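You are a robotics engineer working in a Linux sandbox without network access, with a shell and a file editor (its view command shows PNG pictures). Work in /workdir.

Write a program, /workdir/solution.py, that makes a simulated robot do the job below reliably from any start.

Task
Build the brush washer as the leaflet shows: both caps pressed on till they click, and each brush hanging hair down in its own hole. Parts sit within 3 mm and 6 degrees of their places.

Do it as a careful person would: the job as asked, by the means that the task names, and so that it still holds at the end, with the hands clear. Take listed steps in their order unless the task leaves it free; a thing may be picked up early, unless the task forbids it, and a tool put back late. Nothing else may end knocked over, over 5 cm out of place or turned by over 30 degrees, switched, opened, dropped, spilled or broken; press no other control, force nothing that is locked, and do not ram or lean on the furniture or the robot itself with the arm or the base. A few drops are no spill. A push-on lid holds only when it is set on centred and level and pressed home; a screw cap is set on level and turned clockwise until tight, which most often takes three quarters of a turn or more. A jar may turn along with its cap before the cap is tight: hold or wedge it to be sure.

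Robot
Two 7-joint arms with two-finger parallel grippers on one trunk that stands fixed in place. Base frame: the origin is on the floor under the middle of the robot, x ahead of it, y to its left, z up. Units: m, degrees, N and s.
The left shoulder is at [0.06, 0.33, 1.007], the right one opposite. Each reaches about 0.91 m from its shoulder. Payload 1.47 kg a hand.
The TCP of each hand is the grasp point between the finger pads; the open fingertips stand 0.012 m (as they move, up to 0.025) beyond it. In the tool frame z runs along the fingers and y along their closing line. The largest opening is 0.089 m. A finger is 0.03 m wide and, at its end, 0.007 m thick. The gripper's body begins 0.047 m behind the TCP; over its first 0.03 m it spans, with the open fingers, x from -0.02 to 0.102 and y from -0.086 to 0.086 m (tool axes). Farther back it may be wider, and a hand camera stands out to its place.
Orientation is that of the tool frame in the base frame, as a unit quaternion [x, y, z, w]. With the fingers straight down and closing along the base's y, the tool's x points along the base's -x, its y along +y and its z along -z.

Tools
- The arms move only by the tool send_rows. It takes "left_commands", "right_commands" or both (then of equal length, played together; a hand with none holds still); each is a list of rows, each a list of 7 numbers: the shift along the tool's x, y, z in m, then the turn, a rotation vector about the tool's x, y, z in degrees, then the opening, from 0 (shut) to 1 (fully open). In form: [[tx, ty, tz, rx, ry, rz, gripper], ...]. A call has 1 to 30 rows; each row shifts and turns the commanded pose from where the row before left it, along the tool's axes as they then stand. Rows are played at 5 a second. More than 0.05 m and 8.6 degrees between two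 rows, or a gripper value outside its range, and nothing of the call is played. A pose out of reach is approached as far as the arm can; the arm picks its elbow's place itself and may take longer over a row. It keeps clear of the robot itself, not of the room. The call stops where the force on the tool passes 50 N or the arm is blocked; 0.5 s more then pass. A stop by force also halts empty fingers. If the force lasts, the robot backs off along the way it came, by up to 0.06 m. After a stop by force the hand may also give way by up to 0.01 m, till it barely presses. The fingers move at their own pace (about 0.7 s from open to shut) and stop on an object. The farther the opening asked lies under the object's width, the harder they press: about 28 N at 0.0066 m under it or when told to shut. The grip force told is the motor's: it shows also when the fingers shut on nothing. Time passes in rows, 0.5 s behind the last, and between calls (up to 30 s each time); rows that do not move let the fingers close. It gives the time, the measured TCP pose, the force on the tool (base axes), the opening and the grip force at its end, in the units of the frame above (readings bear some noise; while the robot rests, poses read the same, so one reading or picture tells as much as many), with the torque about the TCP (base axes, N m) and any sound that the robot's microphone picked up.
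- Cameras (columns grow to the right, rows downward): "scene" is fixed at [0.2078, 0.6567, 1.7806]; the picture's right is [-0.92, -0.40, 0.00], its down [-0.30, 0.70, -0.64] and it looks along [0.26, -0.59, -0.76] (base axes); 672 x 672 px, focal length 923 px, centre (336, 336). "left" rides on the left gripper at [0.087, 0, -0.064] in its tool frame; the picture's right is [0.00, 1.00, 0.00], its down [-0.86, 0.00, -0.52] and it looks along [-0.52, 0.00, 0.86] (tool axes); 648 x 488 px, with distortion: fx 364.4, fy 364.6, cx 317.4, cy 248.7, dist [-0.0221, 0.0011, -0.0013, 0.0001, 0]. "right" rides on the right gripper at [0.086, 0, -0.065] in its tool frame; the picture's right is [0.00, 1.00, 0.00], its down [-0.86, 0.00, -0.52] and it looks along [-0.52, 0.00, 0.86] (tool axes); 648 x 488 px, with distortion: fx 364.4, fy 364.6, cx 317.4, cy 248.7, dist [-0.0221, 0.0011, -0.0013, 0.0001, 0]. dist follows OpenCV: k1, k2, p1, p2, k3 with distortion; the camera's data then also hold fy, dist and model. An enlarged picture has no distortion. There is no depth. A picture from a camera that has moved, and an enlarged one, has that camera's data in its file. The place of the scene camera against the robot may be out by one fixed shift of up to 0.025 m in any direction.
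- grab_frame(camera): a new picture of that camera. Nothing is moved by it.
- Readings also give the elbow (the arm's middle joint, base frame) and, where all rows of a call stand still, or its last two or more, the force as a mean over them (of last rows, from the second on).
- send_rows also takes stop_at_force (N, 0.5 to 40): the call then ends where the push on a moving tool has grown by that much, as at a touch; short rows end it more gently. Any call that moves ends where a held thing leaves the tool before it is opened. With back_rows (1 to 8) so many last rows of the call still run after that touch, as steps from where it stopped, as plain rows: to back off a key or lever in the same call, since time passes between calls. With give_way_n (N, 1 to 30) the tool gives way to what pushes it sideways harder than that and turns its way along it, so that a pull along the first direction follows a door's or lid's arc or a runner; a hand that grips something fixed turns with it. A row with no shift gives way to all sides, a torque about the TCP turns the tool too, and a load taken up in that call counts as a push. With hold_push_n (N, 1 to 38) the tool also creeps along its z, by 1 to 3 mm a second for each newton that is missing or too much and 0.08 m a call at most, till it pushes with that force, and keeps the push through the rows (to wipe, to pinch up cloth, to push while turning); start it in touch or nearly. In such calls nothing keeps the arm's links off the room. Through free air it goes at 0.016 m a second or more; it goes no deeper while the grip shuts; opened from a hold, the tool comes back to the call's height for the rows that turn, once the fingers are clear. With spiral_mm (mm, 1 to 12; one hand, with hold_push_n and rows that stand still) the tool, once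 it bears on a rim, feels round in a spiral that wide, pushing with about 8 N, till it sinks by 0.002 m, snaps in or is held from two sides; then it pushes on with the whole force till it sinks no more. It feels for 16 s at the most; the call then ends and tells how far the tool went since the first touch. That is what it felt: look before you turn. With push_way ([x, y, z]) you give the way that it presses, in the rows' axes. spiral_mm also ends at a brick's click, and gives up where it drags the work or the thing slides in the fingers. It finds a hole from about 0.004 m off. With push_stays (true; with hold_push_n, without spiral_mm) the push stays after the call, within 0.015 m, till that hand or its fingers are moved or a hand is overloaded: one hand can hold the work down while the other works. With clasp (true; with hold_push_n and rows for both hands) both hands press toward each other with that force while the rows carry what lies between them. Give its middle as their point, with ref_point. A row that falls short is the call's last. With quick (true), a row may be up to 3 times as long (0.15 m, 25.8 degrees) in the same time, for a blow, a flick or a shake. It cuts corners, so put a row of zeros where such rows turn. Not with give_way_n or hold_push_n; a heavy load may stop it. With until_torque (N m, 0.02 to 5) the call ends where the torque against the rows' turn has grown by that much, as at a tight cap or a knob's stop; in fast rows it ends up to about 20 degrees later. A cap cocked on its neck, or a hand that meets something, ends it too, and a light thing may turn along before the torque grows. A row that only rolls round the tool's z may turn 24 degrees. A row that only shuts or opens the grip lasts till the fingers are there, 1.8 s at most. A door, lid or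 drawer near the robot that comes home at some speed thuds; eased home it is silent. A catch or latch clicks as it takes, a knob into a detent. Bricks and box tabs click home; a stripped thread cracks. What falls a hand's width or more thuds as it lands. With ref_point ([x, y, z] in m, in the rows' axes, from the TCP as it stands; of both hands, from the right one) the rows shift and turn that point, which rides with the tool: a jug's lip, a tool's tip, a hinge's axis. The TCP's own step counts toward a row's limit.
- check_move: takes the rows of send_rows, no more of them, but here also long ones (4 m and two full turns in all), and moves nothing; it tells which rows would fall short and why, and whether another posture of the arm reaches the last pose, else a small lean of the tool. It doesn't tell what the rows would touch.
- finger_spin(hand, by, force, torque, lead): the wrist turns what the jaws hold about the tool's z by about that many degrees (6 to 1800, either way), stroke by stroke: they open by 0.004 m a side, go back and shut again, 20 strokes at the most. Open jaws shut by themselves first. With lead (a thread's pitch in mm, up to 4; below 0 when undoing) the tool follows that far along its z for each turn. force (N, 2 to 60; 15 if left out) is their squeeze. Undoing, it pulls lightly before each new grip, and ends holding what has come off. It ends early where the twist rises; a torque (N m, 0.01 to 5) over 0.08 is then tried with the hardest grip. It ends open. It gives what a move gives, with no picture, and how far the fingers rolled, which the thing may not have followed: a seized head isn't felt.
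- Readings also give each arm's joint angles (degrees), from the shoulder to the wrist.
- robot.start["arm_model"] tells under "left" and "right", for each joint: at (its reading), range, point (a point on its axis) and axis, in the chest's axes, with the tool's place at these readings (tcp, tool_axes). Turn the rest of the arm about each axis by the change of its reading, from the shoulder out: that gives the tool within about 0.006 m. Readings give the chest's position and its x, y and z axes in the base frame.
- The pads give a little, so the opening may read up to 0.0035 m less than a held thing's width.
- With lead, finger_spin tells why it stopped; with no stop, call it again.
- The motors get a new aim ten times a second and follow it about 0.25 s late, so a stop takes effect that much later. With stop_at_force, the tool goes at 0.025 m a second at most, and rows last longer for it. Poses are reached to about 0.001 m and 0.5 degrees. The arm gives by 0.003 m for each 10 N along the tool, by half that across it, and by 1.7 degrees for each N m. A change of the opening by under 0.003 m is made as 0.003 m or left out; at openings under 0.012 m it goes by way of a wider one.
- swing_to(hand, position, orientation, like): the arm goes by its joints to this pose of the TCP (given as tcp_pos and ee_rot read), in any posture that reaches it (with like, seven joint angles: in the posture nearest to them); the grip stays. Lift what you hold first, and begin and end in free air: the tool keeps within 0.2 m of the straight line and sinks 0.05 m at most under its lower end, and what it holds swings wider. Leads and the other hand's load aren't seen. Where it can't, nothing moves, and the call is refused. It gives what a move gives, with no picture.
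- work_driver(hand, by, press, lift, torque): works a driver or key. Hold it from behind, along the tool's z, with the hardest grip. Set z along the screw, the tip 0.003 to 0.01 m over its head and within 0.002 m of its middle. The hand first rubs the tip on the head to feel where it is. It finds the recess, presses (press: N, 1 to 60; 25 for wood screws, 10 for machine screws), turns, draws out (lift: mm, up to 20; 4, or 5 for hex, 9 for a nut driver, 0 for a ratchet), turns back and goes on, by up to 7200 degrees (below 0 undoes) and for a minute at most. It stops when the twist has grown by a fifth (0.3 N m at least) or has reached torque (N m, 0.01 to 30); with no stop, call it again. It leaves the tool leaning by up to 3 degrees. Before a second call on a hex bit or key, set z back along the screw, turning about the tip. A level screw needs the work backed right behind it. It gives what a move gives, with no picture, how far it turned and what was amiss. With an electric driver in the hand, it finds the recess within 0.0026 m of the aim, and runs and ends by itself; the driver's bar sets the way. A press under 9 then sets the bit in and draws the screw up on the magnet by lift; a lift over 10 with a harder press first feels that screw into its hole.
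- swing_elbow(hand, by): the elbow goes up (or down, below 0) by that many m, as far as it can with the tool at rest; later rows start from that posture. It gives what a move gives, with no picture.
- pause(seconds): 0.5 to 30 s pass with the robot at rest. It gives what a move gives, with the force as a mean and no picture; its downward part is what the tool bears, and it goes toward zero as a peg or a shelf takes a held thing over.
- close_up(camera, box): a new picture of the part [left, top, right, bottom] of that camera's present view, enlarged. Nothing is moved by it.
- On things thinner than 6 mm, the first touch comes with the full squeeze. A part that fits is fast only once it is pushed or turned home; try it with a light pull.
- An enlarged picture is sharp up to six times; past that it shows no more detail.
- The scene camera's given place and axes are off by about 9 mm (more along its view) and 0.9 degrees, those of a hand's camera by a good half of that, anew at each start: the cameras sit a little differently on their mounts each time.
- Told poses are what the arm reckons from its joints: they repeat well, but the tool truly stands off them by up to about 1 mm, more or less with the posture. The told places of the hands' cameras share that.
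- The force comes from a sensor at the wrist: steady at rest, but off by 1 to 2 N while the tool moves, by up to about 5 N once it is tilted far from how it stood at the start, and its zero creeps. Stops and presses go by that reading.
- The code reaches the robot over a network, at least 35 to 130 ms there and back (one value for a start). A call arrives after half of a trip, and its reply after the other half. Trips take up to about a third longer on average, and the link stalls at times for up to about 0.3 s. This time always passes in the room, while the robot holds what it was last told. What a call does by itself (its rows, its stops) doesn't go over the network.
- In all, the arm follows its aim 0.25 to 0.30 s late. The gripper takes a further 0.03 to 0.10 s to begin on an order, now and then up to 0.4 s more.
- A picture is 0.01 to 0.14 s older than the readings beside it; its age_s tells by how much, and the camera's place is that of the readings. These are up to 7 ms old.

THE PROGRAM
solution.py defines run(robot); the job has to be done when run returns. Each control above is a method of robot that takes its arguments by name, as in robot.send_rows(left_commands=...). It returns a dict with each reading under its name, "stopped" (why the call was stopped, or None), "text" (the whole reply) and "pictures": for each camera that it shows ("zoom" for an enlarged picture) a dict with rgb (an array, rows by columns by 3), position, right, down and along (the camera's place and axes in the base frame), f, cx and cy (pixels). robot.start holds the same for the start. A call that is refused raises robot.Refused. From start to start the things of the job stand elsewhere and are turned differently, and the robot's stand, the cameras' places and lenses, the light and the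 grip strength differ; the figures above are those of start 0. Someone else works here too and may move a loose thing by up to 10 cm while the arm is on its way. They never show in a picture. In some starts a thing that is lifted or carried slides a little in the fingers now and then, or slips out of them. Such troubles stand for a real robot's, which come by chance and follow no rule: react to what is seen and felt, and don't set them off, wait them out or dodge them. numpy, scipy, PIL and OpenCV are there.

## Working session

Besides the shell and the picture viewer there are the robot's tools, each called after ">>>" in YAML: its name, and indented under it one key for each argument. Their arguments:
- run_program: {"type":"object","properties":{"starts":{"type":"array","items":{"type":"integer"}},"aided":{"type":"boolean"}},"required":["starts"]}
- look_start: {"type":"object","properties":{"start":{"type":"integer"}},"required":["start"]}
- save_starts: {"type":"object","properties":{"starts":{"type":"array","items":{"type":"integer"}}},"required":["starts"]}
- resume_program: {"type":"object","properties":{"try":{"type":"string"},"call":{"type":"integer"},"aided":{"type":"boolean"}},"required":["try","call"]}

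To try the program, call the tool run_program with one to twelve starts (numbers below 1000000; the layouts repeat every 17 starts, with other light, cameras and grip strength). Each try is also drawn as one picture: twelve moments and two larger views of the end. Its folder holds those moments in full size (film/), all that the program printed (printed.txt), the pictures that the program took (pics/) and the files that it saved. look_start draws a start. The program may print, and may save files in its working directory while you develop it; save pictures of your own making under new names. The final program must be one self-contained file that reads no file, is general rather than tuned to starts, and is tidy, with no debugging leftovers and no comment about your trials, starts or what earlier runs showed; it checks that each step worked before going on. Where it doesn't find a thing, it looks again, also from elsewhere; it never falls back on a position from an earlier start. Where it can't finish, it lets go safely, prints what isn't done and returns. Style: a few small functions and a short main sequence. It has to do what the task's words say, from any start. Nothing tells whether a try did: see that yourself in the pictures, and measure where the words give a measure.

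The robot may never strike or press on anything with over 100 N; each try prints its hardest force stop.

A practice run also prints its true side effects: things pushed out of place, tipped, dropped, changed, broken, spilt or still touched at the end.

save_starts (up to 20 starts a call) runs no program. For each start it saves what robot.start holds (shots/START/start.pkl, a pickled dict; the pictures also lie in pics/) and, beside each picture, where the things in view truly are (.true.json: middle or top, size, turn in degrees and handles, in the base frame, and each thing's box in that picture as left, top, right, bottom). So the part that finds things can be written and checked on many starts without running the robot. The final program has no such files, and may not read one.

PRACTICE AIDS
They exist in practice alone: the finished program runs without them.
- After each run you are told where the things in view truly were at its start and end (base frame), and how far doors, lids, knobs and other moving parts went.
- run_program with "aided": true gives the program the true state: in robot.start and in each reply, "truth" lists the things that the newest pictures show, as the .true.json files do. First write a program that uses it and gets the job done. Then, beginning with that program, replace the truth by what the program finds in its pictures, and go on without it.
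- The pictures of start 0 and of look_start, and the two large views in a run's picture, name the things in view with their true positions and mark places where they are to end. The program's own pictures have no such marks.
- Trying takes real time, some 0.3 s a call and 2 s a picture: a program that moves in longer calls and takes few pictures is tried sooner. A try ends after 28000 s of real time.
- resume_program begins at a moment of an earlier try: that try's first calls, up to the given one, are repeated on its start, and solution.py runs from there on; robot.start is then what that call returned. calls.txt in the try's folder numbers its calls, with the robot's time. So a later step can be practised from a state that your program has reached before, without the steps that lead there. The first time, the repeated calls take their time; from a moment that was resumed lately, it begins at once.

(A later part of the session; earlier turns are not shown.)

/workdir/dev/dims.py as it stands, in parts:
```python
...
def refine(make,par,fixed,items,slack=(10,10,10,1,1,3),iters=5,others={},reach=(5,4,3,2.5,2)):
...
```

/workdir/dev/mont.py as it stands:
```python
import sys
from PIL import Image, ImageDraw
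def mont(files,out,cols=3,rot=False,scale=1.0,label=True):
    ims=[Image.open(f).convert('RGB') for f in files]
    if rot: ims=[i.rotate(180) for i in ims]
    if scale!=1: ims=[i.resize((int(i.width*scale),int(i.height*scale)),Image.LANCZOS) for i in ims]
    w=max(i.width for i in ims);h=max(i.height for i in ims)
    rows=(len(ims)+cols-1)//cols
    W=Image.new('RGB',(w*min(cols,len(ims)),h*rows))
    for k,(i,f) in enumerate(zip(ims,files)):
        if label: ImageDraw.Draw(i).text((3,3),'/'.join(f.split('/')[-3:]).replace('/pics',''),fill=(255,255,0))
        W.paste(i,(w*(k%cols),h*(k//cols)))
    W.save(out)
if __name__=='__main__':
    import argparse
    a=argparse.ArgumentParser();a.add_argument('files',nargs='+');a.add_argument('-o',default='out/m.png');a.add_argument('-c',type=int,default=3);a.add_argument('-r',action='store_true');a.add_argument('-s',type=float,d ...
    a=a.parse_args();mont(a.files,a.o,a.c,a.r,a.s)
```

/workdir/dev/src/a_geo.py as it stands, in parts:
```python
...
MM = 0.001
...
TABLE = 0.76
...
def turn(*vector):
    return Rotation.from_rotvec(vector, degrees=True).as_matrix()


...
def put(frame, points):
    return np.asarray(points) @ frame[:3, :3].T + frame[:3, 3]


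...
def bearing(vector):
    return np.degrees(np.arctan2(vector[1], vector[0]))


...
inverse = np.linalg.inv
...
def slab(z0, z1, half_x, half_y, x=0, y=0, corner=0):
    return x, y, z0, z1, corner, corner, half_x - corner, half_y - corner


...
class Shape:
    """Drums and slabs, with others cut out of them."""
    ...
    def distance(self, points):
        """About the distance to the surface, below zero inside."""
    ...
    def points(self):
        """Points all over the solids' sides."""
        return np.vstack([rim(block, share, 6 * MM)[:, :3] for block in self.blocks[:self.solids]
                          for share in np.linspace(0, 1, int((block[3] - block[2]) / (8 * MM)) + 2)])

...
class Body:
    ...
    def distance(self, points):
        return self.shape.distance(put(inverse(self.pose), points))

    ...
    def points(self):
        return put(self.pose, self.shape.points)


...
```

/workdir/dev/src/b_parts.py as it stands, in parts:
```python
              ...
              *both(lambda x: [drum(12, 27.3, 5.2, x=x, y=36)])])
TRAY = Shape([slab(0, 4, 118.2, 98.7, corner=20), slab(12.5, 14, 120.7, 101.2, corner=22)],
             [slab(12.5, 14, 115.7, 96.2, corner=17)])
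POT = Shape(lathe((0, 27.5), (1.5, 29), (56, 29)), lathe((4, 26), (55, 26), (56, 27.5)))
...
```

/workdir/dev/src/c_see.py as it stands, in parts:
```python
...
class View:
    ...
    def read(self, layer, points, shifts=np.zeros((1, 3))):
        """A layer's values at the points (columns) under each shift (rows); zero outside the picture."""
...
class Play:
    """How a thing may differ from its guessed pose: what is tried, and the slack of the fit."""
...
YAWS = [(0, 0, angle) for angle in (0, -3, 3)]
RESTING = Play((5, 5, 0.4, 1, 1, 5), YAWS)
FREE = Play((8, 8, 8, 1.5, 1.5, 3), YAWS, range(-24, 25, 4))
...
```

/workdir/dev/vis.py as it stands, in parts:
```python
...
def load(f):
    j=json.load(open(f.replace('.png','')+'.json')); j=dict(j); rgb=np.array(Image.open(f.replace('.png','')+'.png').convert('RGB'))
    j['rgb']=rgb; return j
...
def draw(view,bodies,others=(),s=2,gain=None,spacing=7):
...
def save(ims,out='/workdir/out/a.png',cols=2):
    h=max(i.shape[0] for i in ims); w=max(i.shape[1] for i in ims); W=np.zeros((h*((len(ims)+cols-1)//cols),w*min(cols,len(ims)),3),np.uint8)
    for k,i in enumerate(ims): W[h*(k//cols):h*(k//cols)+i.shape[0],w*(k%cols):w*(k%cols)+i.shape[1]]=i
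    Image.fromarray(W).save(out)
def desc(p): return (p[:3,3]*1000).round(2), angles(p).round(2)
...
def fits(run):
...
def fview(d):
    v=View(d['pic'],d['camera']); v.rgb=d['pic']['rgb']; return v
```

```bash
cd /workdir; cat dev/src/e_job.py; cat dev/harness.py dev/mk.sh dev/lg.sh dev/res.py
```

```text
# ---------------------------------------------------------------- the bench: what is where, and the way there

GOOD = 0.5


class Bench:
    def __init__(self, robot):
        self.arms = [Arm(robot, "left"), Arm(robot, "right")]
        self.base, self.trays, self.parts = kit()

    def things(self, but=None):
        """All whose pose is known and that no hand holds."""
        held = [arm.load for arm in self.arms]
        return [thing for thing in (self.base, *self.trays, *self.parts)
                if thing.pose is not None and thing is not but and thing not in held]

    def floor(self, point):
        decks = [(self.base, 12 * MM)] + [(tray, 4 * MM) for tray in self.trays]
        return TABLE + max([0] + [deck for thing, deck in decks if thing.pose is not None
                                  and thing.distance([*point[:2], TABLE + deck * 0.6]) < 0])

    def update(self, thing, frame):
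        if thing is self.base:
            for part in self.parts:
                if part.built:
                    part.pose = frame @ inverse(thing.pose) @ part.pose
        thing.pose = frame

    def place(self, part):
        return self.base.pose @ part.seat

    def travel(self, arm, goal, margin=0.02):
        """Goes up, across and down, as high as it takes to pass everything."""
        start, things = arm.tool, self.things()
        for height in max(start[2, 3], goal[2, 3]) + np.arange(0, 0.3, 0.015):
            ends = [arm.drawn_in(raised(end, height - end[2, 3])) for end in (start, goal)]
            if all(gaps([*arm.bodies(tool), Body(CAMERA, tool)], things).min() > margin
                   for tool in between(*ends, 0.03, 15)):
                return arm.go(*ends, goal)
        raise Mishap(f"the {arm.side} arm has no free way")

    def go_home(self, arm):
        self.travel(arm, arm.home)
        if abs(arm.sense("joint angles") - HOME_JOINTS).max() > 15:
            arm.swing_home()

    def sight(self, arm, thing, guess=None, part_of=None):
        """Takes a close look at where a thing should be. Returns whether it is there."""
        guess = guess or thing
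        view = arm.look(part_of or guess)
        found, score = locate(guess, view, arm.bodies(arm.tool) + self.things(but=thing))
        if score > GOOD:
            self.update(thing, found.pose)
        return score > GOOD

    def find(self, arm, things, near, confirm=sight):
        """Looks for things round a point, and then from other places over the table."""
        spots = sorted(product((0.48, 0.66), np.linspace(-0.44, 0.44, 5), (TABLE,)), key=lambda spot: length(spot - near))
        for spot in [near, *(spot for spot in np.array(spots) if abs(spot - arm.shoulder)[1] < 0.6)]:
            self.travel(arm, arm.over(np.array([*spot[:2], TABLE]), 0.42))
            view, hand, missing = arm.look(), arm.bodies(arm.tool), []
            for thing in things:
                floor = self.floor if isinstance(thing, Part) else lambda point: TABLE
                finds = search(thing, view, hand + self.things(but=thing), floor)
                if not any(confirm(self, arm, thing, find) for find in finds[:3]):
                    missing.append(thing)
            things = missing
            if not things:
                return
        raise Mishap(f"the {things[0].name} is nowhere to be seen")


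def calibrate(bench, arm, base, guess):
    """Works out how the camera sits on the hand, from views of the base. Returns whether they agree."""
    seen = []
    for heading, tilt in ((0, 31), (40, 40), (-40, 40)):
        bench.travel(arm, arm.over(guess.pose[:3, 3], 0.32, heading, tilt))
        view = arm.look(guess, 0.03)
        found, score = locate(guess, view, arm.bodies(arm.tool), FREE, 0.02)
        if score < GOOD:
            return False
        fit(found, view, arm.bodies(arm.tool), FREE.slack)
        seen.append((view.camera @ inverse(arm.mount_error), inverse(view.camera) @ found.pose))

    def solution(x):
        return pose(x[:3] * MM, turn(*x[3:6])), pose((*x[6:8] * MM, TABLE), turn(0, 0, x[8]))

    def misfit(x):
        error, true = solution(x)
        misses = [inverse(true) @ camera @ error @ relative for camera, relative in seen]
        return np.r_[x[:3] / (4, 4, 8), x[3:6] / 0.5,
                     np.ravel([np.r_[miss[:3, 3] / (0.5 * MM), angles(miss) / (0.2, 0.2, 0.12)] for miss in misses])]

    best = least_squares(misfit, np.r_[np.zeros(6), guess.pose[:2, 3] / MM, bearing(guess.pose[:, 0])])
    if abs(best.fun).max() > 6:
        return False
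    arm.mount_error, base.pose = solution(best.x)
    return True


# ---------------------------------------------------------------- moving a part

def crowding(bench, part, tool):
    """How close the open hand comes to other things on its way down to this pose."""
    hand, things = [hand_shape(part.opening), CAMERA], bench.things(but=part)
    near = np.concatenate([gaps([Body(shape, raised(tool, up)) for shape in hand], things) for up in (0, 0.025)])
    return np.exp(-near.clip(-0.01) / (3 * MM)).sum() / 10 + 100 * (near.min() < -1 * MM)


def easiest(bench, arm, part, grip, frame, turns, above):
    """The costs of holding a part in this frame, for the best of its turns."""
    tools = [frame @ turned @ inverse(grip) for turned in turns]
    costs = [(max(arm.strain(tool), arm.strain(raised(tool, above))), index) for index, tool in enumerate(tools)
             if max(arm.stretch(tool), arm.stretch(raised(tool, above))) < REACH and tool[2, 2] < 0.1]
    return [(cost + crowding(bench, part, tools[index]), turns[index], tools[index])
            for cost, index in sorted(costs)[:6] if cost < 40]


def plan(bench, part):
    """Chooses the arm, the grip, and how the hand is turned when it takes the part and when it sets it."""
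    options, turns = [], [turned @ roll for turned in part.symmetry for roll in part.rolls]
    for arm, (rank, grip) in product(bench.arms, enumerate(part.grips)):
        takes = easiest(bench, arm, part, grip, part.pose, turns, 0.02)
        sets = easiest(bench, arm, part, grip, bench.place(part), part.symmetry, part.stroke + 0.005) if takes else []
        options += [(a + b + rank + (length(angles(goal @ inverse(start))) / 70) ** 2, arm, grip, take, put_on, start, goal)
                    for (a, take, start), (b, put_on, goal) in product(takes, sets)]
    for cost, arm, grip, take, put_on, start, goal in sorted(options, key=lambda option: option[0])[:12]:
        high = [arm.drawn_in(raised(tool, 0.1)) for tool in (start, goal)]
        if cost < 100 and arm.can_pass(high[0], start, *high, goal):
            part.seat = part.seat @ put_on
            return arm, grip, take
    raise Mishap(f"no hand can reach the {part.name}")


def pick(bench, arm, part, grip, take):
    def grasp(height=0):
        return raised(part.pose @ take @ inverse(grip), height)

    bench.travel(arm, arm.drawn_in(grasp(0.1)))
    for height in (0.1, 0.03):
        if not bench.sight(arm, part):
            bench.find(arm, [part], part.pose[:3, 3])
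            raise Mishap(f"the {part.name} had been moved")
        if height > 0.05:
            arm.opening = part.opening
            arm.go(arm.drawn_in(grasp(0.07)), grasp(0.03))
    arm.go(grasp(0.024))
    arm.sink(grasp(0.018), [0])
    if not arm.feel(grasp()):
        arm.go(raised(arm.tool, 1 * MM))
    arm.set_fingers(0)
    if abs(arm.sense("grip_width") - part.width) > 0.004:
        raise Mishap(f"the fingers missed the {part.name}")
    part.pose, arm.load = inverse(arm.tool) @ grasp() @ grip, part
    part.pose = moved(part.pose, (0, -put(part.pose, put(inverse(grip), (0, 0, 0.01)))[1], 0))
    arm.go(raised(arm.tool, 0.02), pace=0.015)


def measure_grip(arm):
    """Looks at how the part sits between the fingers."""
    part = arm.load
    view = arm.look(arm.bodies(arm.tool)[1], 0.01)
    view.camera = inverse(arm.tool) @ view.camera
    found, score = locate(part, view, arm.bodies(pose())[:1], HELD, 6 * MM)
    if score > GOOD:
        part.pose = found.pose


def aim(bench, arm):
    """Looks at what takes the held part. Returns the part's pose when it is on that."""
    part, points, shifts = arm.load, [], []
    for taker in part.on:
        for _ in range(2):
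            goal = raised(bench.place(part), part.stroke)
            point = goal[:3, 3] if len(part.on) == 1 else put(bench.place(taker), (0, 0, 0.159))
            tool = goal @ inverse(part.pose)
            left = -unit(tool[:3, 1] * (1, 1, 0))
            stand = 0.012 * UP - part.aside[0] * np.cross(left, UP) + part.aside[1] * left
            bench.travel(arm, arm.drawn_in(moved(tool, stand + (point - goal[:3, 3]) * (0.5, 0.5, 0))))
            if bench.sight(arm, taker, part_of=Body(SPOT if taker is not bench.base else AREA, pose(point))):
                break
            bench.find(arm, [bench.base], bench.base.pose[:3, 3])
        else:
            raise Mishap(f"the {taker.name} is not in its place")
        points.append(point)
        shifts.append(0 * point if taker is bench.base else put(taker.pose @ inverse(bench.place(taker)), point) - point)
    yaw = bearing(points[0] + shifts[0] - points[-1] - shifts[-1]) - bearing(points[0] - points[-1])
    return moved(bench.place(part), np.mean(shifts, 0) * (1, 1, 0), (0, 0, yaw))


SPOT, AREA = Shape([drum(0, 1, 20)]), Shape([drum(0, 1, 55)])


def insert(bench, arm):
    part = arm.load
    for nudge in ((0, 0), (0, 0), (1.3, 0), (-1.3, 0), (0, 1.3), (0, -1.3)):
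        goal = moved(aim(bench, arm), (*np.array(nudge) * MM, 0))
        measure_grip(arm)
        tool = goal @ inverse(part.pose)
        bench.travel(arm, raised(tool, part.stroke + 0.012), margin=0.005)
        arm.sink(raised(tool, part.stroke + 0.002))
        arm.feel(raised(tool, -0.004))
        if arm.tool[2, 3] - tool[2, 3] < 0.004:
            return
        arm.go(raised(tool, part.stroke + 0.012))
    raise Mishap(f"the {part.name} does not go in")


def press(bench, arm):
    """Pushes the held cap down till it clicks."""
    tool = bench.place(arm.load) @ inverse(arm.load.pose)
    for _ in range(25):
        arm.go(raised(tool, arm.tool[2, 3] - tool[2, 3] - 0.003))
        if "click" in arm.reading["text"] or arm.sense("force")[2] > 40:
            break
    while arm.sense("force")[2] > 3:
        arm.go(raised(tool, arm.tool[2, 3] - tool[2, 3] + min(arm.sense("force")[2] / 1500, 0.008)))


def release(bench, arm):
    part, arm.load = arm.load, None
    part.pose = arm.tool @ part.pose
    arm.set_fingers(part.opening)
    arm.go(raised(arm.tool, 0.02), arm.drawn_in(raised(arm.tool, 0.075)))
    arm.set_fingers(WIDE)


def assemble(bench, part):
    arm, grip, take = plan(bench, part)
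    pick(bench, arm, part, grip, take)
    insert(bench, arm)
    if part.shape is CAP:
        press(bench, arm)
    if part.shape in (RAIL, CAP):
        tool = bench.place(part) @ inverse(part.pose)
        arm.sink(raised(tool, arm.tool[2, 3] - tool[2, 3] + 0.5 * MM), [0, 0])
    release(bench, arm)
    part.built, part.pose = True, bench.place(part)
    bench.sight(arm, part)
    bench.go_home(arm)


def survey(bench):
    for arm in bench.arms:
        arm.swing_home()
    for arm, tray, side in zip(bench.arms, bench.trays, (1, -1)):
        if bench.base.pose is None or not calibrate(bench, arm, bench.base, bench.base):
            bench.find(arm, [bench.base], np.array([0.6, 0, TABLE]), calibrate)
        parts = [part for part in bench.parts if (part.shape in (RAIL, BRUSH)) == (side < 0)]
        bench.find(arm, [tray, *parts], bench.base.pose[:3, 3] + (0, 0.26 * side, 0))
        bench.go_home(arm)


def run(robot):
    bench = Bench(robot)
    survey(bench)
    for part in bench.parts:
        assemble(bench, part)


# ======== dev harness
import time as _t, traceback as _tb, pickle as _pk, os as _os
np.set_printoptions(precision=1, suppress=True, linewidth=220)
_S = dict(n=0, truth=None, t0=_t.time(), clock=0)
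_NM = {'base': 'washer base', 'pot': 'rinsing pot', 'sieve': 'pot sieve', 'post': 'washer post', 'cap': 'post cap', 'rail': 'brush rail'}
def LOG(*a):
    with open('log2.txt', 'a') as f: print(f"[{_S['n']} {_S['clock']:.0f}s]", *a, file=f)
class _Robot:
    def __init__(s, r): s.r = r; s.start = r.start; s.Refused = r.Refused
    def __getattr__(s, name):
        def call(**kw):
            r = getattr(s.r, name)(**kw); _S['n'] += 1; _S['clock'] = r.get('clock', _S['clock'])
            if r.get('truth'): _S['truth'] = r['truth']
            extra = [l for l in r['text'].split('\n') if not l.startswith(("left_", "right_", "chest", "clock", "truth")) and 'joints allow' not in l and l.strip()]
            if name in ('send_rows', 'swing_to'):
                h = kw.get('hand') or ('left' if 'left_commands' in kw else 'right')
                LOG('   ', name[:4], h[0], len(kw.get(h + '_commands', [])), np.array(r[h + '_tcp_pos']) * 1e3, 'F', r[h + '_force'], 'w', round(r[h + '_grip_width'] * 1e3, 1), 'q', np.round(r[h + '_joint angles']).astype(int).tolist() if len(kw.get(h + '_commands', [0] * 9)) > 6 else '', *[e[:200] for e in extra])
            elif name == 'check_move': LOG('    check', r['text'][:200])
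            return r
        return call
def _err(thing):
    if not _S['truth']: return ''
    h = {'base': 28, 'pot': 56, 'sieve': 74, 'post': 159, 'cap': 16, 'rail': 10, 'tray': 18}.get(thing.name, 174)
    c = put(thing.pose, (0, 0, h * MM / 2)); T = [t for t in _S['truth'] if t['name'].endswith(_NM.get(thing.name, thing.name))]
    if not T: return ''
    t = min(T, key=lambda t: length(t['centre'] - c)); return f"err {(c - t['centre']) * 1e3} tilt {t['tilt']}"
_view0 = View.__init__
def _vinit(s, picture, camera): _view0(s, picture, camera); s.rgb = picture['rgb']; s.picture = picture
View.__init__ = _vinit
_locate0, _search0 = locate, search
def _draw(view, b, others, name):
    im = view.rgb.astype(np.float32); im = (255 * (im / max(np.percentile(im, 98), 1)).clip(0, 1) ** .7).astype(np.uint8)
    P, T = outline(b, view, others)
    if len(P):
        P = put(b.pose, P); n, g, w = match(view, P, T @ b.pose[:3, :3].T, 2)
        for p, k in zip(view.pixels(P), w): cv2.circle(im, tuple((p * 16).astype(int).tolist()), 18, (int(255 * (1 - k)), int(255 * k), 0), -1, cv2.LINE_AA, 4)
    cv2.putText(im, name, (5, 20), 0, .7, (255, 255, 0), 2); cv2.imwrite('v' + name.replace(' ', '_') + '.jpg', im[..., ::-1])
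def _lite(b): return dict(blocks=b.shape.blocks, solids=b.shape.solids, pose=b.pose.copy(), name=getattr(b, 'name', 'hand'))
def locate(thing, view, others, *a, **k):
    found, score = _locate0(thing, view, others, *a, **k)
    if not _S.get('quiet'):
        d = (put(found.pose, (0, 0, 0)) - put(thing.pose, (0, 0, 0))) * 1e3
        LOG('  held' if (a and a[0] is HELD) else '  see', thing.name, f'{score:.2f}', 'at', found.pose[:3, 3] * 1e3, 'moved', d, angles(found.pose @ inverse(thing.pose)), _err(replace(found, pose=_S['tool'] @ found.pose) if (a and a[0] is HELD) else found))
        _draw(view, found, others, f"{_S['n']:03d} {thing.name}")
        with open('fits.pkl', 'ab') as f: _pk.dump(dict(n=_S['n'], pic=dict(view.picture, rgb=cv2.imencode('.png', view.rgb)[1]), camera=view.camera, thing=_lite(thing), found=found.pose, score=score, others=[_lite(o) for o in others], play='HELD' if a and a[0] is HELD else 'FREE' if a and a[0] is FREE else 'RESTING'), f)
    return found, score
def search(thing, *a):
    _S['quiet'] = True; t = _t.time(); r = _search0(thing, *a); _S['quiet'] = False
    LOG('  search', thing.name, f'{_t.time() - t:.1f}s', *[f.pose[:3, 3] * 1e3 for f in r]); return r
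_look0 = Arm.look
def _look(s, *a): v = _look0(s, *a); _S['tool'] = s.tool; return v
Arm.look = _look
_plan0 = plan
def plan(bench, part, *a):
    t = _t.time(); r = _plan0(bench, part, *a); arm, grip, take = r[:3]
    A, B = part.pose @ take @ inverse(grip), bench.place(part) @ inverse(grip)
    LOG('PLAN', part.name, arm.side, 'grip', [i for i, g in enumerate(part.grips) if g is grip], *[f'head {bearing(T[:3, 1]) + 90:.0f} roll {T[2, 1]:.2f} ext {arm.stretch(T):.3f} crowd {crowding(bench, part, T):.1f};' for T in (A, B)], f'{_t.time() - t:.1f}s'); return r
_cal0 = calibrate
def calibrate(bench, arm, *a):
    ok = _cal0(bench, arm, *a)
    LOG('CAL', *((arm.mount_error[:3, 3] * 1e3, angles(arm.mount_error).round(2).tolist(), bench.base.pose[:3, 3] * 1e3, _err(bench.base), 'res', round(abs(_S['ls'].fun).max(), 1)) if ok else ['failed', _S['ls'].fun if 'ls' in _S else ''])); return ok
_ls0 = least_squares
def least_squares(*a): _S['ls'] = _ls0(*a); return _S['ls']
def _minit(s, *a): Exception.__init__(s, *a); LOG('MISHAP', *a)
Mishap.__init__ = _minit
_asm0, _survey0, _RESUME = assemble, survey, None
def assemble(bench, part, *a):
    if _RESUME and part.built: return
    _pk.dump(dict(things=[(t.pose, getattr(t, 'seat', None), getattr(t, 'built', None)) for t in (bench.base, *bench.trays, *bench.parts)], arms=[(a.mount, a.mount_error) for a in bench.arms]), open(f"state{_S['n']}.pkl", 'wb'))
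    LOG('=====', part.name); return _asm0(bench, part, *a)
def survey(bench):
    if not _RESUME: return _survey0(bench)
    for t, (p, s, b) in zip((bench.base, *bench.trays, *bench.parts), _RESUME['things']): t.pose, t.seat, t.built = p, s, b
    for a, (m, e) in zip(bench.arms, _RESUME['arms']): a.mount, a.mount_error = m, e
_run0 = run
def run(robot):
    if _RESUME:
        robot.start = dict(robot.pause(seconds=.5), pictures={h: robot.grab_frame(camera=h)['pictures'][h] for h in ('left', 'right')}); _S['n'] = _RESUME['n'] + 3
    try: _run0(_Robot(robot))
    except Exception: LOG(_tb.format_exc()); print(_tb.format_exc()[-150:])
    LOG('END real', round(_t.time() - _S['t0']), 'cpu', round(_t.process_time()))
#!/bin/bash
# mk.sh [final]
cd /workdir
if [ "$1" = final ]; then cat dev/src/*.py > solution.py; else cat dev/src/*.py dev/harness.py $1 > solution.py; fi
python3 -c "import ast;ast.parse(open('solution.py').read())" && python3 -c "import solution" && wc -l solution.py
#!/bin/bash
# lg.sh run [from-call] [all]
f=$(ls -d /workdir/runs/$1*/ | head -1)log2.txt
awk -v n=${2:-0} '{ if (match($0,/^\[[0-9]+/)) k=substr($0,2,RLENGTH-1)+0; if (k>=n) print }' $f | if [ -z "$3" ]; then grep -v "     s[ew][ni][dn] . [0-9]* .*\(q \|\]\)$" | grep -v "search\|check every"; else cat; fi | sed 's/the force on the tool changed by as much as was asked.*//; s/  */ /g' | cut -c1-${W:-170}
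import sys,glob,pickle,base64,subprocess
run,n=sys.argv[1],int(sys.argv[2])
d=pickle.load(open(glob.glob(f'/workdir/runs/{run}*/state{n}.pkl')[0],'rb')); d['n']=n
open('/workdir/dev/_res.py','w').write(f"\nimport base64\n_RESUME=_pk.loads(base64.b64decode({base64.b64encode(pickle.dumps(d))!r}))\n")
subprocess.run(['/workdir/dev/mk.sh','dev/_res.py'])
```

View /workdir/start0/pics/000_scene.png

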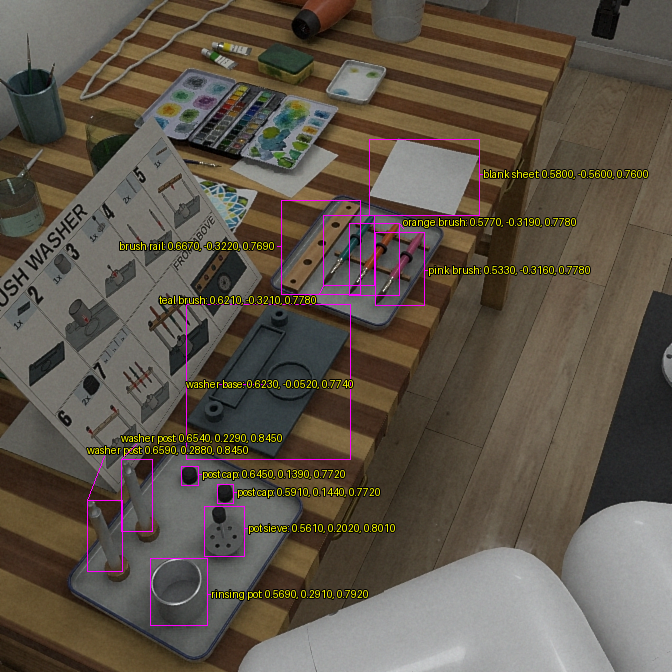

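```bash
cd /workdir; cat dev/vis.py; ls runs/017_start5 runs/016_start5 | head -120; dev/lg.sh 017 | head -60
```

```text
import json,sys,pickle,time,glob
for f in sorted(glob.glob('/workdir/dev/src/*.py')): exec(compile(open(f).read(),f,'exec'))
np.set_printoptions(precision=4,suppress=True,linewidth=200)
from PIL import Image
def load(f):
    j=json.load(open(f.replace('.png','')+'.json')); j=dict(j); rgb=np.array(Image.open(f.replace('.png','')+'.png').convert('RGB'))
    j['rgb']=rgb; return j
def undist(j):
    if 'dist' in j:
        K=np.array([[j['f'],0,j['cx']],[0,j['fy'],j['cy']],[0,0,1]]); K2=K.copy(); K2[1,1]=j['f']
        j=dict(j,rgb=cv2.undistort(j['rgb'],K,np.array(j['dist']),None,K2)); del j['dist']
    return j
def told(j):
    R=np.column_stack([j['right'],j['down'],j['along']]); U,_,V=np.linalg.svd(R); return pose(j['position'],U@V)
def mkview(j,corr=np.eye(4)):
    j=undist(j); v=View(j,told(j)@corr); v.rgb=j['rgb']; return v
def draw(view,bodies,others=(),s=2,gain=None,spacing=7):
    im=view.rgb.astype(np.float32); im=255*(im/max(np.percentile(im,98),1)).clip(0,1)**.7
    im=cv2.resize(im.astype(np.uint8),None,fx=s,fy=s,interpolation=cv2.INTER_CUBIC)
    for b in bodies:
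        P,T=outline(b,view,[o for o in [*bodies,*others] if o is not b],spacing)
        if len(P)==0: continue
        P=put(b.pose,P); n,g,w=match(view,P,T@b.pose[:3,:3].T,2)
        for p,k in zip((view.pixels(P)+.5)*s-.5,w): cv2.circle(im,tuple((p*16).astype(int).tolist()),int(10*s),(int(255*(1-k)),int(255*k),0),-1,cv2.LINE_AA,4)
    return im
def save(ims,out='/workdir/out/a.png',cols=2):
    h=max(i.shape[0] for i in ims); w=max(i.shape[1] for i in ims); W=np.zeros((h*((len(ims)+cols-1)//cols),w*min(cols,len(ims)),3),np.uint8)
    for k,i in enumerate(ims): W[h*(k//cols):h*(k//cols)+i.shape[0],w*(k%cols):w*(k%cols)+i.shape[1]]=i
    Image.fromarray(W).save(out)
def desc(p): return (p[:3,3]*1000).round(2), angles(p).round(2)
def tpose(t):
    """true pose of a part from a truth entry (upright parts, lying brushes)"""
    c=np.array(t['centre']); h=t['size'][2]/2
    R=turn(0,0,t['yaw'])
    if t['tilt']>45: R=R@turn(t['tilt'],0,0)
    return pose(c-R[:,2]*h,R)
def alldata():
    for s in (0,1,2,3,5,6,7,8,9,10,12,13):
        yield s,pickle.load(open(f'/workdir/runs/012_start{s}/data.pkl','rb'))[:4]
def fits(run):
    import glob
    f=open(glob.glob(f'/workdir/runs/{run}*/fits.pkl')[0],'rb'); out=[]
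    base,trays,parts=kit(); K={t.name:t for t in (base,*trays,*parts)}
    def body(d):
        s=Shape([drum(0,1,1)]); s.blocks=d['blocks']; s.solids=d['solids']
        return replace(K[d['name']],pose=d['pose']) if d['name'] in K else Body(s,d['pose'])
    while True:
        try: d=pickle.load(f)
        except EOFError: return out
        d['pic']['rgb']=cv2.imdecode(d['pic']['rgb'],1); d['thing']=body(d['thing']); d['others']=[body(o) for o in d['others']]; out.append(d)
def fview(d):
    v=View(d['pic'],d['camera']); v.rgb=d['pic']['rgb']; return v
runs/016_start5:
calls.txt
film
film.png
fits.pkl
log2.txt
pics
printed.txt
solution.py
v008_base.jpg
v011_base.jpg
v014_base.jpg
v019_tray.jpg
v021_pot.jpg
v023_sieve.jpg
v025_post.jpg
v027_post.jpg
v029_cap.jpg
v031_cap.jpg
v036_cap.jpg
v040_base.jpg
v043_base.jpg
v046_base.jpg
v051_tray.jpg
v053_rail.jpg
v055_orange_brush.jpg
v057_teal_brush.jpg
v059_pink_brush.jpg
v065_pot.jpg
v068_pot.jpg
v078_base.jpg
v080_pot.jpg
v091_pot.jpg
v096_sieve.jpg
v099_sieve.jpg
v109_pot.jpg
v111_sieve.jpg
v122_sieve.jpg
v127_post.jpg
v130_post.jpg
v140_base.jpg
v142_post.jpg
v153_post.jpg
v158_post.jpg
v161_post.jpg
v168_base.jpg
v170_post.jpg
v180_base.jpg
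v182_post.jpg
v193_post.jpg

runs/017_start5:
calls.txt
film
film.png
fits.pkl
log2.txt
pics
printed.txt
solution.py
state55.pkl
v008_base.jpg
v011_base.jpg
v014_base.jpg
v019_tray.jpg
v021_pot.jpg
v023_sieve.jpg
v025_post.jpg
v027_post.jpg
v029_cap.jpg
v031_cap.jpg
v035_base.jpg
v038_base.jpg
v041_base.jpg
v046_tray.jpg
v048_rail.jpg
v050_orange_brush.jpg
v052_teal_brush.jpg
v054_pink_brush.jpg
v059_pot.jpg
v064_pot.jpg
[8 18s] see base 0.76 at [ 639.3 -140. 752.8] moved [-0.4 -3.4 -7.1] [0.2 0.3 0.3] err [-0.7 -2.9 -7.2] tilt 0
[11 22s] see base 0.85 at [ 642.4 -140.2 753.3] moved [ 2.7 -3.5 -6.6] [ 0.3 -0. 0.3] err [ 2.4 -3.1 -6.7] tilt 0
[14 27s] see base 0.80 at [ 638. -139.2 753. ] moved [-1.7 -2.6 -6.9] [0.3 0.4 0.3] err [-2. -2.1 -7. ] tilt 0
[14 27s] CAL [-1.4 -0.6 -7.1] [-0.21, -0.31, -0.02] [ 640.7 -137. 760. ] err [ 0.7 -0. 0. ] tilt 0 res 0.9
[19 33s] see tray 0.62 at [634.4 144.3 759.3] moved [ 3.6 8.8 -0.2] [-0.3 0.6 0.1] err [ 4.4 2.5 -1.7] tilt 0
[21 35s] see pot 0.50 at [591.2 205.3 761.2] moved [-0. -0.8 1.1] [-0.5 0.2 -5. ] err [-0.8 0.2 -2.8] tilt 0
[23 36s] see sieve 0.84 at [596.2 114.4 764.6] moved [-0.3 -0.3 0.6] [-0.2 0.1 -0.2] err [ 0.2 -0.6 0.6] tilt 0
[25 38s] see post 0.71 at [681.8 214.8 762.2] moved [-0.7 -1.6 0.2] [-0.7 0.1 -0. ] err [ 0.4 1. -3.3] tilt 0
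[27 39s] see post 0.81 at [684.5 154. 766. ] moved [-1.2 -0.9 0.1] [-0.2 0.3 3. ] err [ 0. -0. 0.5] tilt 0
[29 41s] see cap 0.95 at [633.8 60.8 763.6] moved [-0.5 -0.1 -0.3] [ 0.8 -0.1 -3.1] err [-0.2 -1.1 -0.4] tilt 0
[31 42s] see cap 0.93 at [689. 63.5 763.5] moved [-0.5 -0.3 -0.3] [ 0.6 0.7 -5.3] err [ 0.9 -0.4 -0.5] tilt 0
[35 51s] see base 0.80 at [ 643.3 -140.7 743.7] moved [ 2.6 -3.6 -16.3] [-0.4 0.2 -0.3] err [ 3.4 -3.6 -16.3] tilt 0
[38 54s] see base 0.81 at [ 646.3 -135.8 743.8] moved [ 5.6 1.2 -16.2] [-0.2 -0.3 -0.3] err [ 6.3 1.2 -16.2] tilt 0
[41 59s] see base 0.85 at [ 642.7 -142.3 744.2] moved [ 1.9 -5.2 -15.8] [-0.2 0.1 -0.3] err [ 2.7 -5.2 -15.8] tilt 0
[41 59s] CAL [ -2.6 1.9 -16.3] [0.08, -0.32, 0.03] [ 640.6 -136.8 760. ] err [0.6 0.2 0. ] tilt 0 res 2.0
[46 66s] see tray 0.52 at [ 645.4 -423.8 760.1] moved [-1.3 -3. 0.2] [ 0.4 -0.2 -0.1] err [-0.6 -2.8 1.1] tilt 0
[48 68s] see rail 0.92 at [ 712.2 -422.6 764.3] moved [-1.1 -0.2 0.3] [-0.2 0.7 -0. ] err [ 1.1 -0.6 0.3] tilt 0
[50 70s] see orange brush 0.69 at [ 623.2 -335.9 777.3] moved [ 0.2 -0.4 0.3] [ 0.2 -0. -0.2] err [ 0.4 0.1 -0.2] tilt 90
[52 72s] see teal brush 0.77 at [ 667.3 -336.9 778.1] moved [-0.3 -0.6 0.8] [ 0.4 -0. -0. ] err [ 0.5 -0.9 0.1] tilt 90
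[54 73s] see pink brush 0.70 at [ 578.8 -335. 777.9] moved [ 0.2 -0.6 0.6] [ 0.2 -0. -0. ] err [0.2 0. 0.3] tilt 90
[55 76s] ===== pot
[56 76s] PLAN pot left grip [0] head -23 roll -0.00 ext 0.357 crowd 0.0; head -38 roll 0.00 ext 0.533 crowd 0.0; 0.8s
[59 82s] see pot 0.35 at [591.5 205.1 761.4] moved [ 0.3 -0.2 0.3] [-0.6 -0.2 -3.3] err [-0.6 0.3 -2.6] tilt 0
[64 87s] see pot 0.78 at [592. 204.7 764.1] moved [-0.9 -1.8 0. ] [-2.2 1. 3. ] err [ 0.1 -0.3 0.1] tilt 0
[64 87s] MISHAP the pot had been moved
[64 87s] Traceback (most recent call last):
 File "solution.py", line 936, in run
 try: _run0(_Robot(robot))
 ~~~~~^^^^^^^^^^^^^^^
 File "solution.py", line 855, in run
 assemble(bench, part)
 ~~~~~~~~^^^^^^^^^^^^^
 File "solution.py", line 927, in assemble
 LOG('=====', part.name); return _asm0(bench, part, *a)
 ~~~~~^^^^^^^^^^^^^^^^^
 File "solution.py", line 827, in assemble
 pick(bench, arm, part, grip, take)
 ~~~~^^^^^^^^^^^^^^^^^^^^^^^^^^^^^^
 File "solution.py", line 740, in pick
 raise Mishap(f"the {part.name} had been moved")
<run_path>.Mishap: the pot had been moved

[64 87s] END real 94 cpu 11
```

```bash
cd /workdir; python3 dev/mont.py runs/017_start5/v019_tray.jpg runs/017_start5/v046_tray.jpg -c 2 -s 1.4 -o out/a.png; cat dev/dims.py | head -60; python3 - <<'E'
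import json
for t in json.load(open('shots/5/pics/000_scene.true.json')) if False else []: print(t)
E
ls shots | head -30; ls shots/0 shots/0/pics
```

```text
exec(open('/workdir/dev/vis.py').read())
from scipy.spatial import cKDTree
def at(V,u,v,z):
    d=V.camera[:3,:3]@np.r_[(np.array([u,v])-V.centre)/V.focal,1]; return V.eye+d*(z-V.eye[2])/d[2]
def refine(make,par,fixed,items,slack=(10,10,10,1,1,3),iters=5,others={},reach=(5,4,3,2.5,2)):
    names=[k for k in par if k not in fixed]
    for it in range(iters):
        S=make(**par); H=np.eye(len(names))/1.0**2; g=np.zeros(len(names)); qs=[]
        Sp=[make(**{**par,k:par[k]+.1}) for k in names]
        for k,(V,b) in enumerate(items):
            b.shape=S; o=others.get(k,[]); qs.append(fit(b,V,o,slack,reaches=(4,3,2,2)))
            P,T=outline(b,V,o,4); W=put(b.pose,P); n,gap,w=match(V,W,T@b.pose[:3,:3].T,reach[min(it,len(reach)-1)])
            eye=put(inverse(b.pose),V.eye); no=n@b.pose[:3,:3]; cols=[]
            def near(S2):
                P2,T2=S2.edges(eye,.00015); i=cKDTree(np.c_[P2,1e-3*T2*T2]).query(np.c_[P,1e-3*T*T])[1]; return ((P2[i]-P)*no).sum(1)
            d0=near(S)
            for S2 in Sp: cols.append(np.clip((near(S2)-d0)/.1,-2e-3,2e-3))
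            A=np.hstack([n,np.cross(W-b.pose[:3,3],n),np.array(cols).T]); ww=w/np.hypot(.5*V.depth(W)/V.focal,5e-5)**2*60/len(P)
            Hh=(A.T*ww)@A; gg=(A.T*ww)@gap; Hh[:6,:6]+=np.diag((np.r_[np.array(slack[:3])*MM,np.radians(slack[3:])]+1e-7)**-2)
            X=np.linalg.solve(Hh[:6,:6],Hh[:6,6:]); H+=Hh[6:,6:]-Hh[6:,:6]@X; g+=gg[6:]-X.T@gg[:6]
        d=np.linalg.solve(H,g); sd=np.sqrt(np.diag(np.linalg.inv(H)))
        for k,x in zip(names,d): par[k]+=x
    print({k:f'{par[k]:.2f}+-{s:.2f}' for k,s in zip(names,sd)},np.round(qs,2))
    return par
def start(shape,V,own,uv,z,axes=np.eye(3),slack=(10,10,10,1,1,3)):
    b=Body(shape,pose(at(V,*uv,z)-axes@np.array(own)*MM,axes)); pv=put(b.pose,np.array(own)*MM)
    fit(b,V,[],slack,pivot=pv,reaches=(30,24,20,16,12,10,8,6,4,3)); return b
0
1
10
11
12
13
14
15
16
2
3
4
5
6
7
8
9
shots/0:
pics
start.pkl

shots/0/pics:
000_left.json
000_left.png
000_left.true.json
000_right.json
000_right.png
000_right.true.json
000_scene.json
000_scene.png
000_scene.true.json
```

View /workdir/out/a.png

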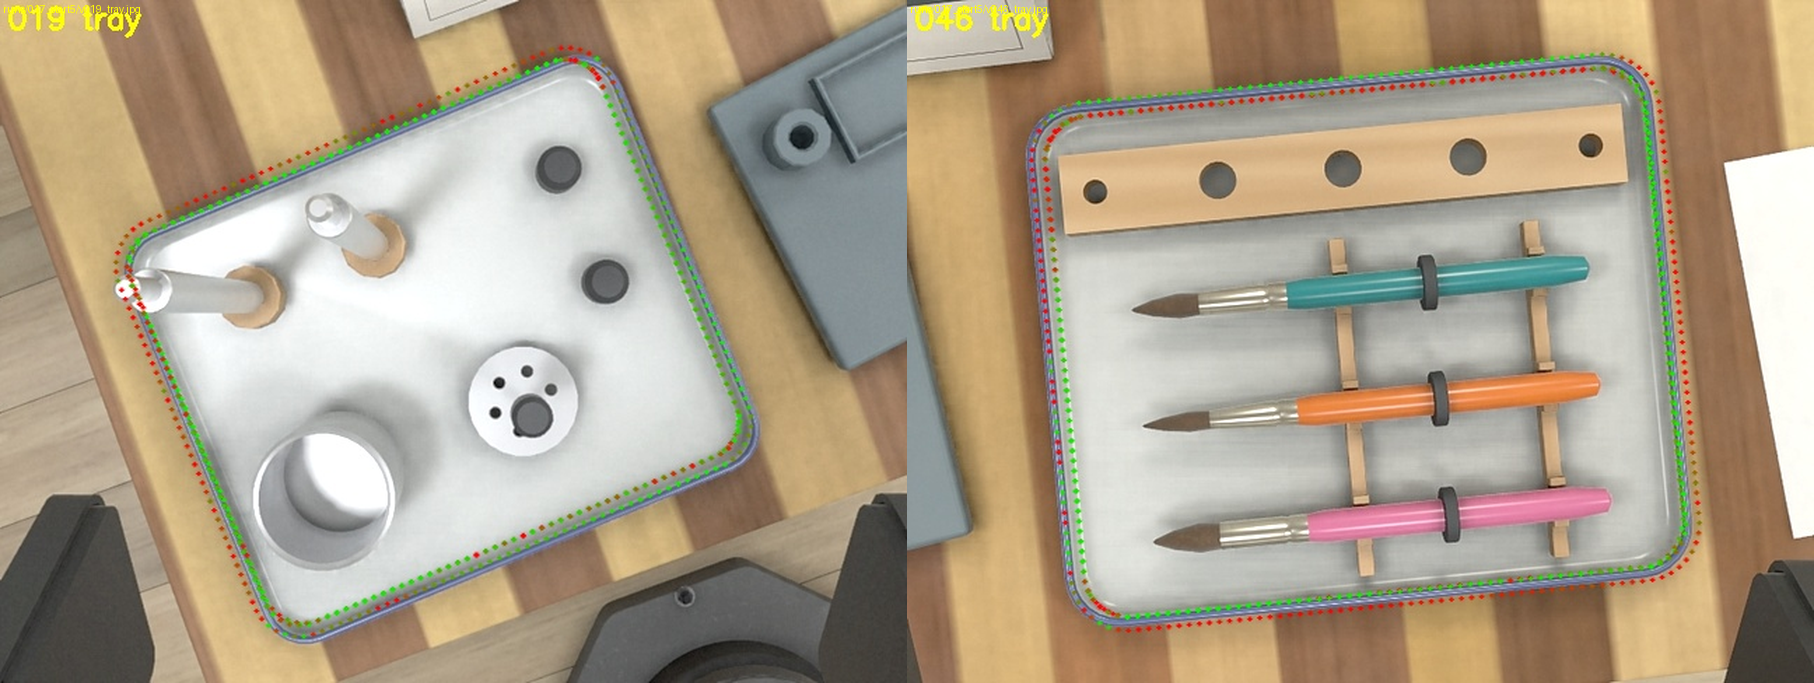

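```bash
cd /workdir; python3 - <<'E'
import json
for s in (0,5,6):
  T=json.load(open(f'shots/{s}/pics/000_scene.true.json'))
  T=T if isinstance(T,list) else T.get('things',T)
  for t in T:
    if s==0 or 'tray' in t['name']: print(s,{k:v for k,v in t.items() if k!='box'})
E
cat > dev/t9.py <<'E'
exec(open('/workdir/dev/dims.py').read())
F=[d for d in fits('017') if d['thing'].name=='tray']
def mk(hx,hy,c,w,z): return Shape([slab(z-1.5,z,hx,hy,corner=c)],[slab(z-1.5,z,hx-w,hy-w,corner=c-w)])
items=[]
for d,c in zip(F,((630.0,141.8),(646.0,-421.0))):
    p=d['found'].copy(); p[:3,3]=(c[0]*MM,c[1]*MM,TABLE); p[:3,:3]=turn(0,0,bearing(p[:,0]))
    items.append((fview(d),Body(None,p)))
par=refine(mk,dict(hx=119.5,hy=100.,c=21.,w=3.,z=16.),['z'],items,slack=(1,1,.1,.1,.1,2),reach=(3,3,2,2,2))
print([desc(b.pose) for v,b in items])
save([draw(v,[b],s=1.5) for v,b in items])
E
python3 dev/t9.py
```

```text
0 {'name': 'washer base', 'centre': [0.623, -0.052, 0.774], 'size': [0.24, 0.136, 0.028], 'yaw': -91.0, 'tilt': 0, 'foot_top_z': [0.76, 0.788]}
0 {'name': 'rinsing pot', 'centre': [0.569, 0.291, 0.792], 'size': [0.058, 0.058, 0.056], 'yaw': -95.0, 'tilt': 0, 'foot_top_z': [0.764, 0.82]}
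0 {'name': 'pot sieve', 'centre': [0.561, 0.202, 0.801], 'size': [0.049, 0.048, 0.074], 'yaw': -95.0, 'tilt': 0, 'foot_top_z': [0.764, 0.838]}
0 {'name': 'washer post', 'centre': [0.659, 0.288, 0.845], 'size': [0.014, 0.014, 0.159], 'yaw': -95.0, 'tilt': 0, 'foot_top_z': [0.766, 0.925]}
0 {'name': 'washer post', 'centre': [0.654, 0.229, 0.845], 'size': [0.014, 0.014, 0.159], 'yaw': -95.0, 'tilt': 0, 'foot_top_z': [0.766, 0.925]}
0 {'name': 'brush rail', 'centre': [0.667, -0.322, 0.769], 'size': [0.216, 0.03, 0.01], 'yaw': -93.0, 'tilt': 0, 'foot_top_z': [0.764, 0.774]}
0 {'name': 'orange brush', 'centre': [0.577, -0.319, 0.778], 'size': [0.021, 0.02, 0.174], 'yaw': -3.0, 'tilt': 90, 'foot_top_z': [0.767, 0.789]}
0 {'name': 'teal brush', 'centre': [0.621, -0.321, 0.778], 'size': [0.021, 0.02, 0.174], 'yaw': -3.0, 'tilt': 90, 'foot_top_z': [0.767, 0.789]}
0 {'name': 'pink brush', 'centre': [0.533, -0.316, 0.778], 'size': [0.021, 0.02, 0.174], 'yaw': -3.0, 'tilt': 90, 'foot_top_z': [0.767, 0.789]}
0 {'name': 'post cap', 'centre': [0.645, 0.139, 0.772], 'size': [0.02, 0.02, 0.016], 'yaw': -95.0, 'tilt': 0, 'foot_top_z': [0.764, 0.78]}
0 {'name': 'post cap', 'centre': [0.591, 0.144, 0.772], 'size': [0.02, 0.02, 0.016], 'yaw': -95.0, 'tilt': 0, 'foot_top_z': [0.764, 0.78]}
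0 {'name': 'blank sheet', 'centre': [0.58, -0.56, 0.76], 'corners': [[0.66, -0.637, 0.761], [0.649, -0.473, 0.761], [0.499, -0.483, 0.761], [0.511, -0.648, 0.761]], 'top_z': 0.761, 'own_corners': [[0.499, -0.483, 0.761], [0.511, -0.648, 0.761], [0.66, -0.637, 0.761], [0.649, -0.473, 0.761]], 'lies_open': 1.0}
6 {'name': 'hanging part tray', 'centre': [0.698, -0.347, 0.768], 'size': [0.24, 0.2, 0.017], 'yaw': -87.0, 'tilt': 0, 'foot_top_z': [0.76, 0.777]}
{'hx': '119.93+-0.06', 'hy': '100.04+-0.06', 'c': '20.57+-0.29', 'w': '3.42+-0.06'} [0.87 0.9 ]
[(array([630.02, 141.17, 760.  ]), array([-0.04,  0.02, 92.83])), (array([ 645.96, -421.16,  759.96]), array([-0.01, -0.03, 88.82]))]
```

```bash
cd /workdir; python3 - <<'E'
import re
p='dev/src/b_parts.py'; s=open(p).read()
s=s.replace("""TRAY = Shape([slab(0, 4, 118.2, 98.7, corner=20), slab(12.5, 14, 120.7, 101.2, corner=22)],
             [slab(12.5, 14, 115.7, 96.2, corner=17)])""","""TRAY = Shape([slab(14.5, 16, 120, 100, corner=20.5)], [slab(14.5, 16, 116.6, 96.6, corner=17.1)])""")
open(p,'w').write(s)
p='dev/src/e_job.py'; s=open(p).read()
s=s.replace("""        return TABLE + max([0] + [deck for thing, deck in decks if thing.pose is not None
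                                  and thing.distance([*point[:2], TABLE + deck * 0.6]) < 0])""","""        return TABLE + max([0] + [deck for thing, deck in decks if thing.pose is not None
                                  and (abs(put(inverse(thing.pose), point)) < thing.shape.points.max(0))[:2].all()])""")
open(p,'w').write(s)
p='dev/src/c_see.py'; s=open(p).read()
s=s.replace("RESTING = Play((5, 5, 0.4, 1, 1, 5), YAWS)","RESTING = Play((5, 5, 0.3, 1, 1, 5), YAWS)")
open(p,'w').write(s)
E
dev/mk.sh
```

```text
937 solution.py
```

>>> run_program:
  starts: [5]
  aided: true

```text
start 5: the program ran to its end; ended at 281 s after 212 calls; force stops 0; side effects: bw rail is still touched; picture: runs/018_start5/film.png
truly, at the start (base frame, m): washer base middle [0.64, -0.137, 0.774], turned -83.0 degrees; rinsing pot middle [0.592, 0.205, 0.792], turned -87.0 degrees; pot sieve middle [0.596, 0.115, 0.801], turned -87.0 degrees; washer post middle [0.682, 0.214, 0.845], turned -87.0 degrees; washer post middle [0.685, 0.154, 0.845], turned -87.0 degrees; brush rail middle [0.711, -0.422, 0.769], turned -91.0 degrees; orange brush middle [0.621, -0.423, 0.778], turned -1.0 degrees; teal brush middle [0.665, -0.423, 0.778], turned -1.0 degrees; pink brush middle [0.577, -0.422, 0.778], turned -1.0 degrees; post cap middle [0.688, 0.064, 0.772], turned -87.0 degrees; post cap middle [0.634, 0.062, 0.772], turned -87.0 degrees
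truly, at the end (base frame, m): washer base middle [0.64, -0.137, 0.774], turned -83.0 degrees; rinsing pot middle [0.611, -0.14, 0.8], turned -113.0 degrees; pot sieve middle [0.611, -0.141, 0.813], turned -83.0 degrees; washer post middle [0.686, -0.227, 0.853], turned -107.0 degrees; washer post middle [0.663, -0.037, 0.853], turned -106.0 degrees; brush rail middle [0.631, -0.226, 1.06], turned -170.0 degrees; orange brush middle [0.621, -0.423, 0.778], turned -1.0 degrees; teal brush middle [0.665, -0.423, 0.778], turned -1.0 degrees; pink brush middle [0.577, -0.422, 0.778], turned -1.0 degrees; post cap middle [0.688, 0.064, 0.772], turned -87.0 degrees; post cap middle [0.634, 0.062, 0.772], turned -87.0 degrees; washer leaflet middle [0.865, -0.105, 0.893], turned -90.0 degrees; hanging part tray middle [0.646, -0.421, 0.768], turned -91.0 degrees
truly, parts that move: brush drawer slides from 0 (shut) to 300 (open) mm: 0 at the start, 0 to 0 on the way, 0 at the end; mixing flap turns from 0 (shut) to 180 (open) degrees: 180 at the start, 180 to 180 on the way, 180 at the end
^^^^
  File "solution.py", line 780, in aim
    raise Mishap(f"the {taker.name} is not in its place")
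<run_path>.Mishap: the post is not in its place
```

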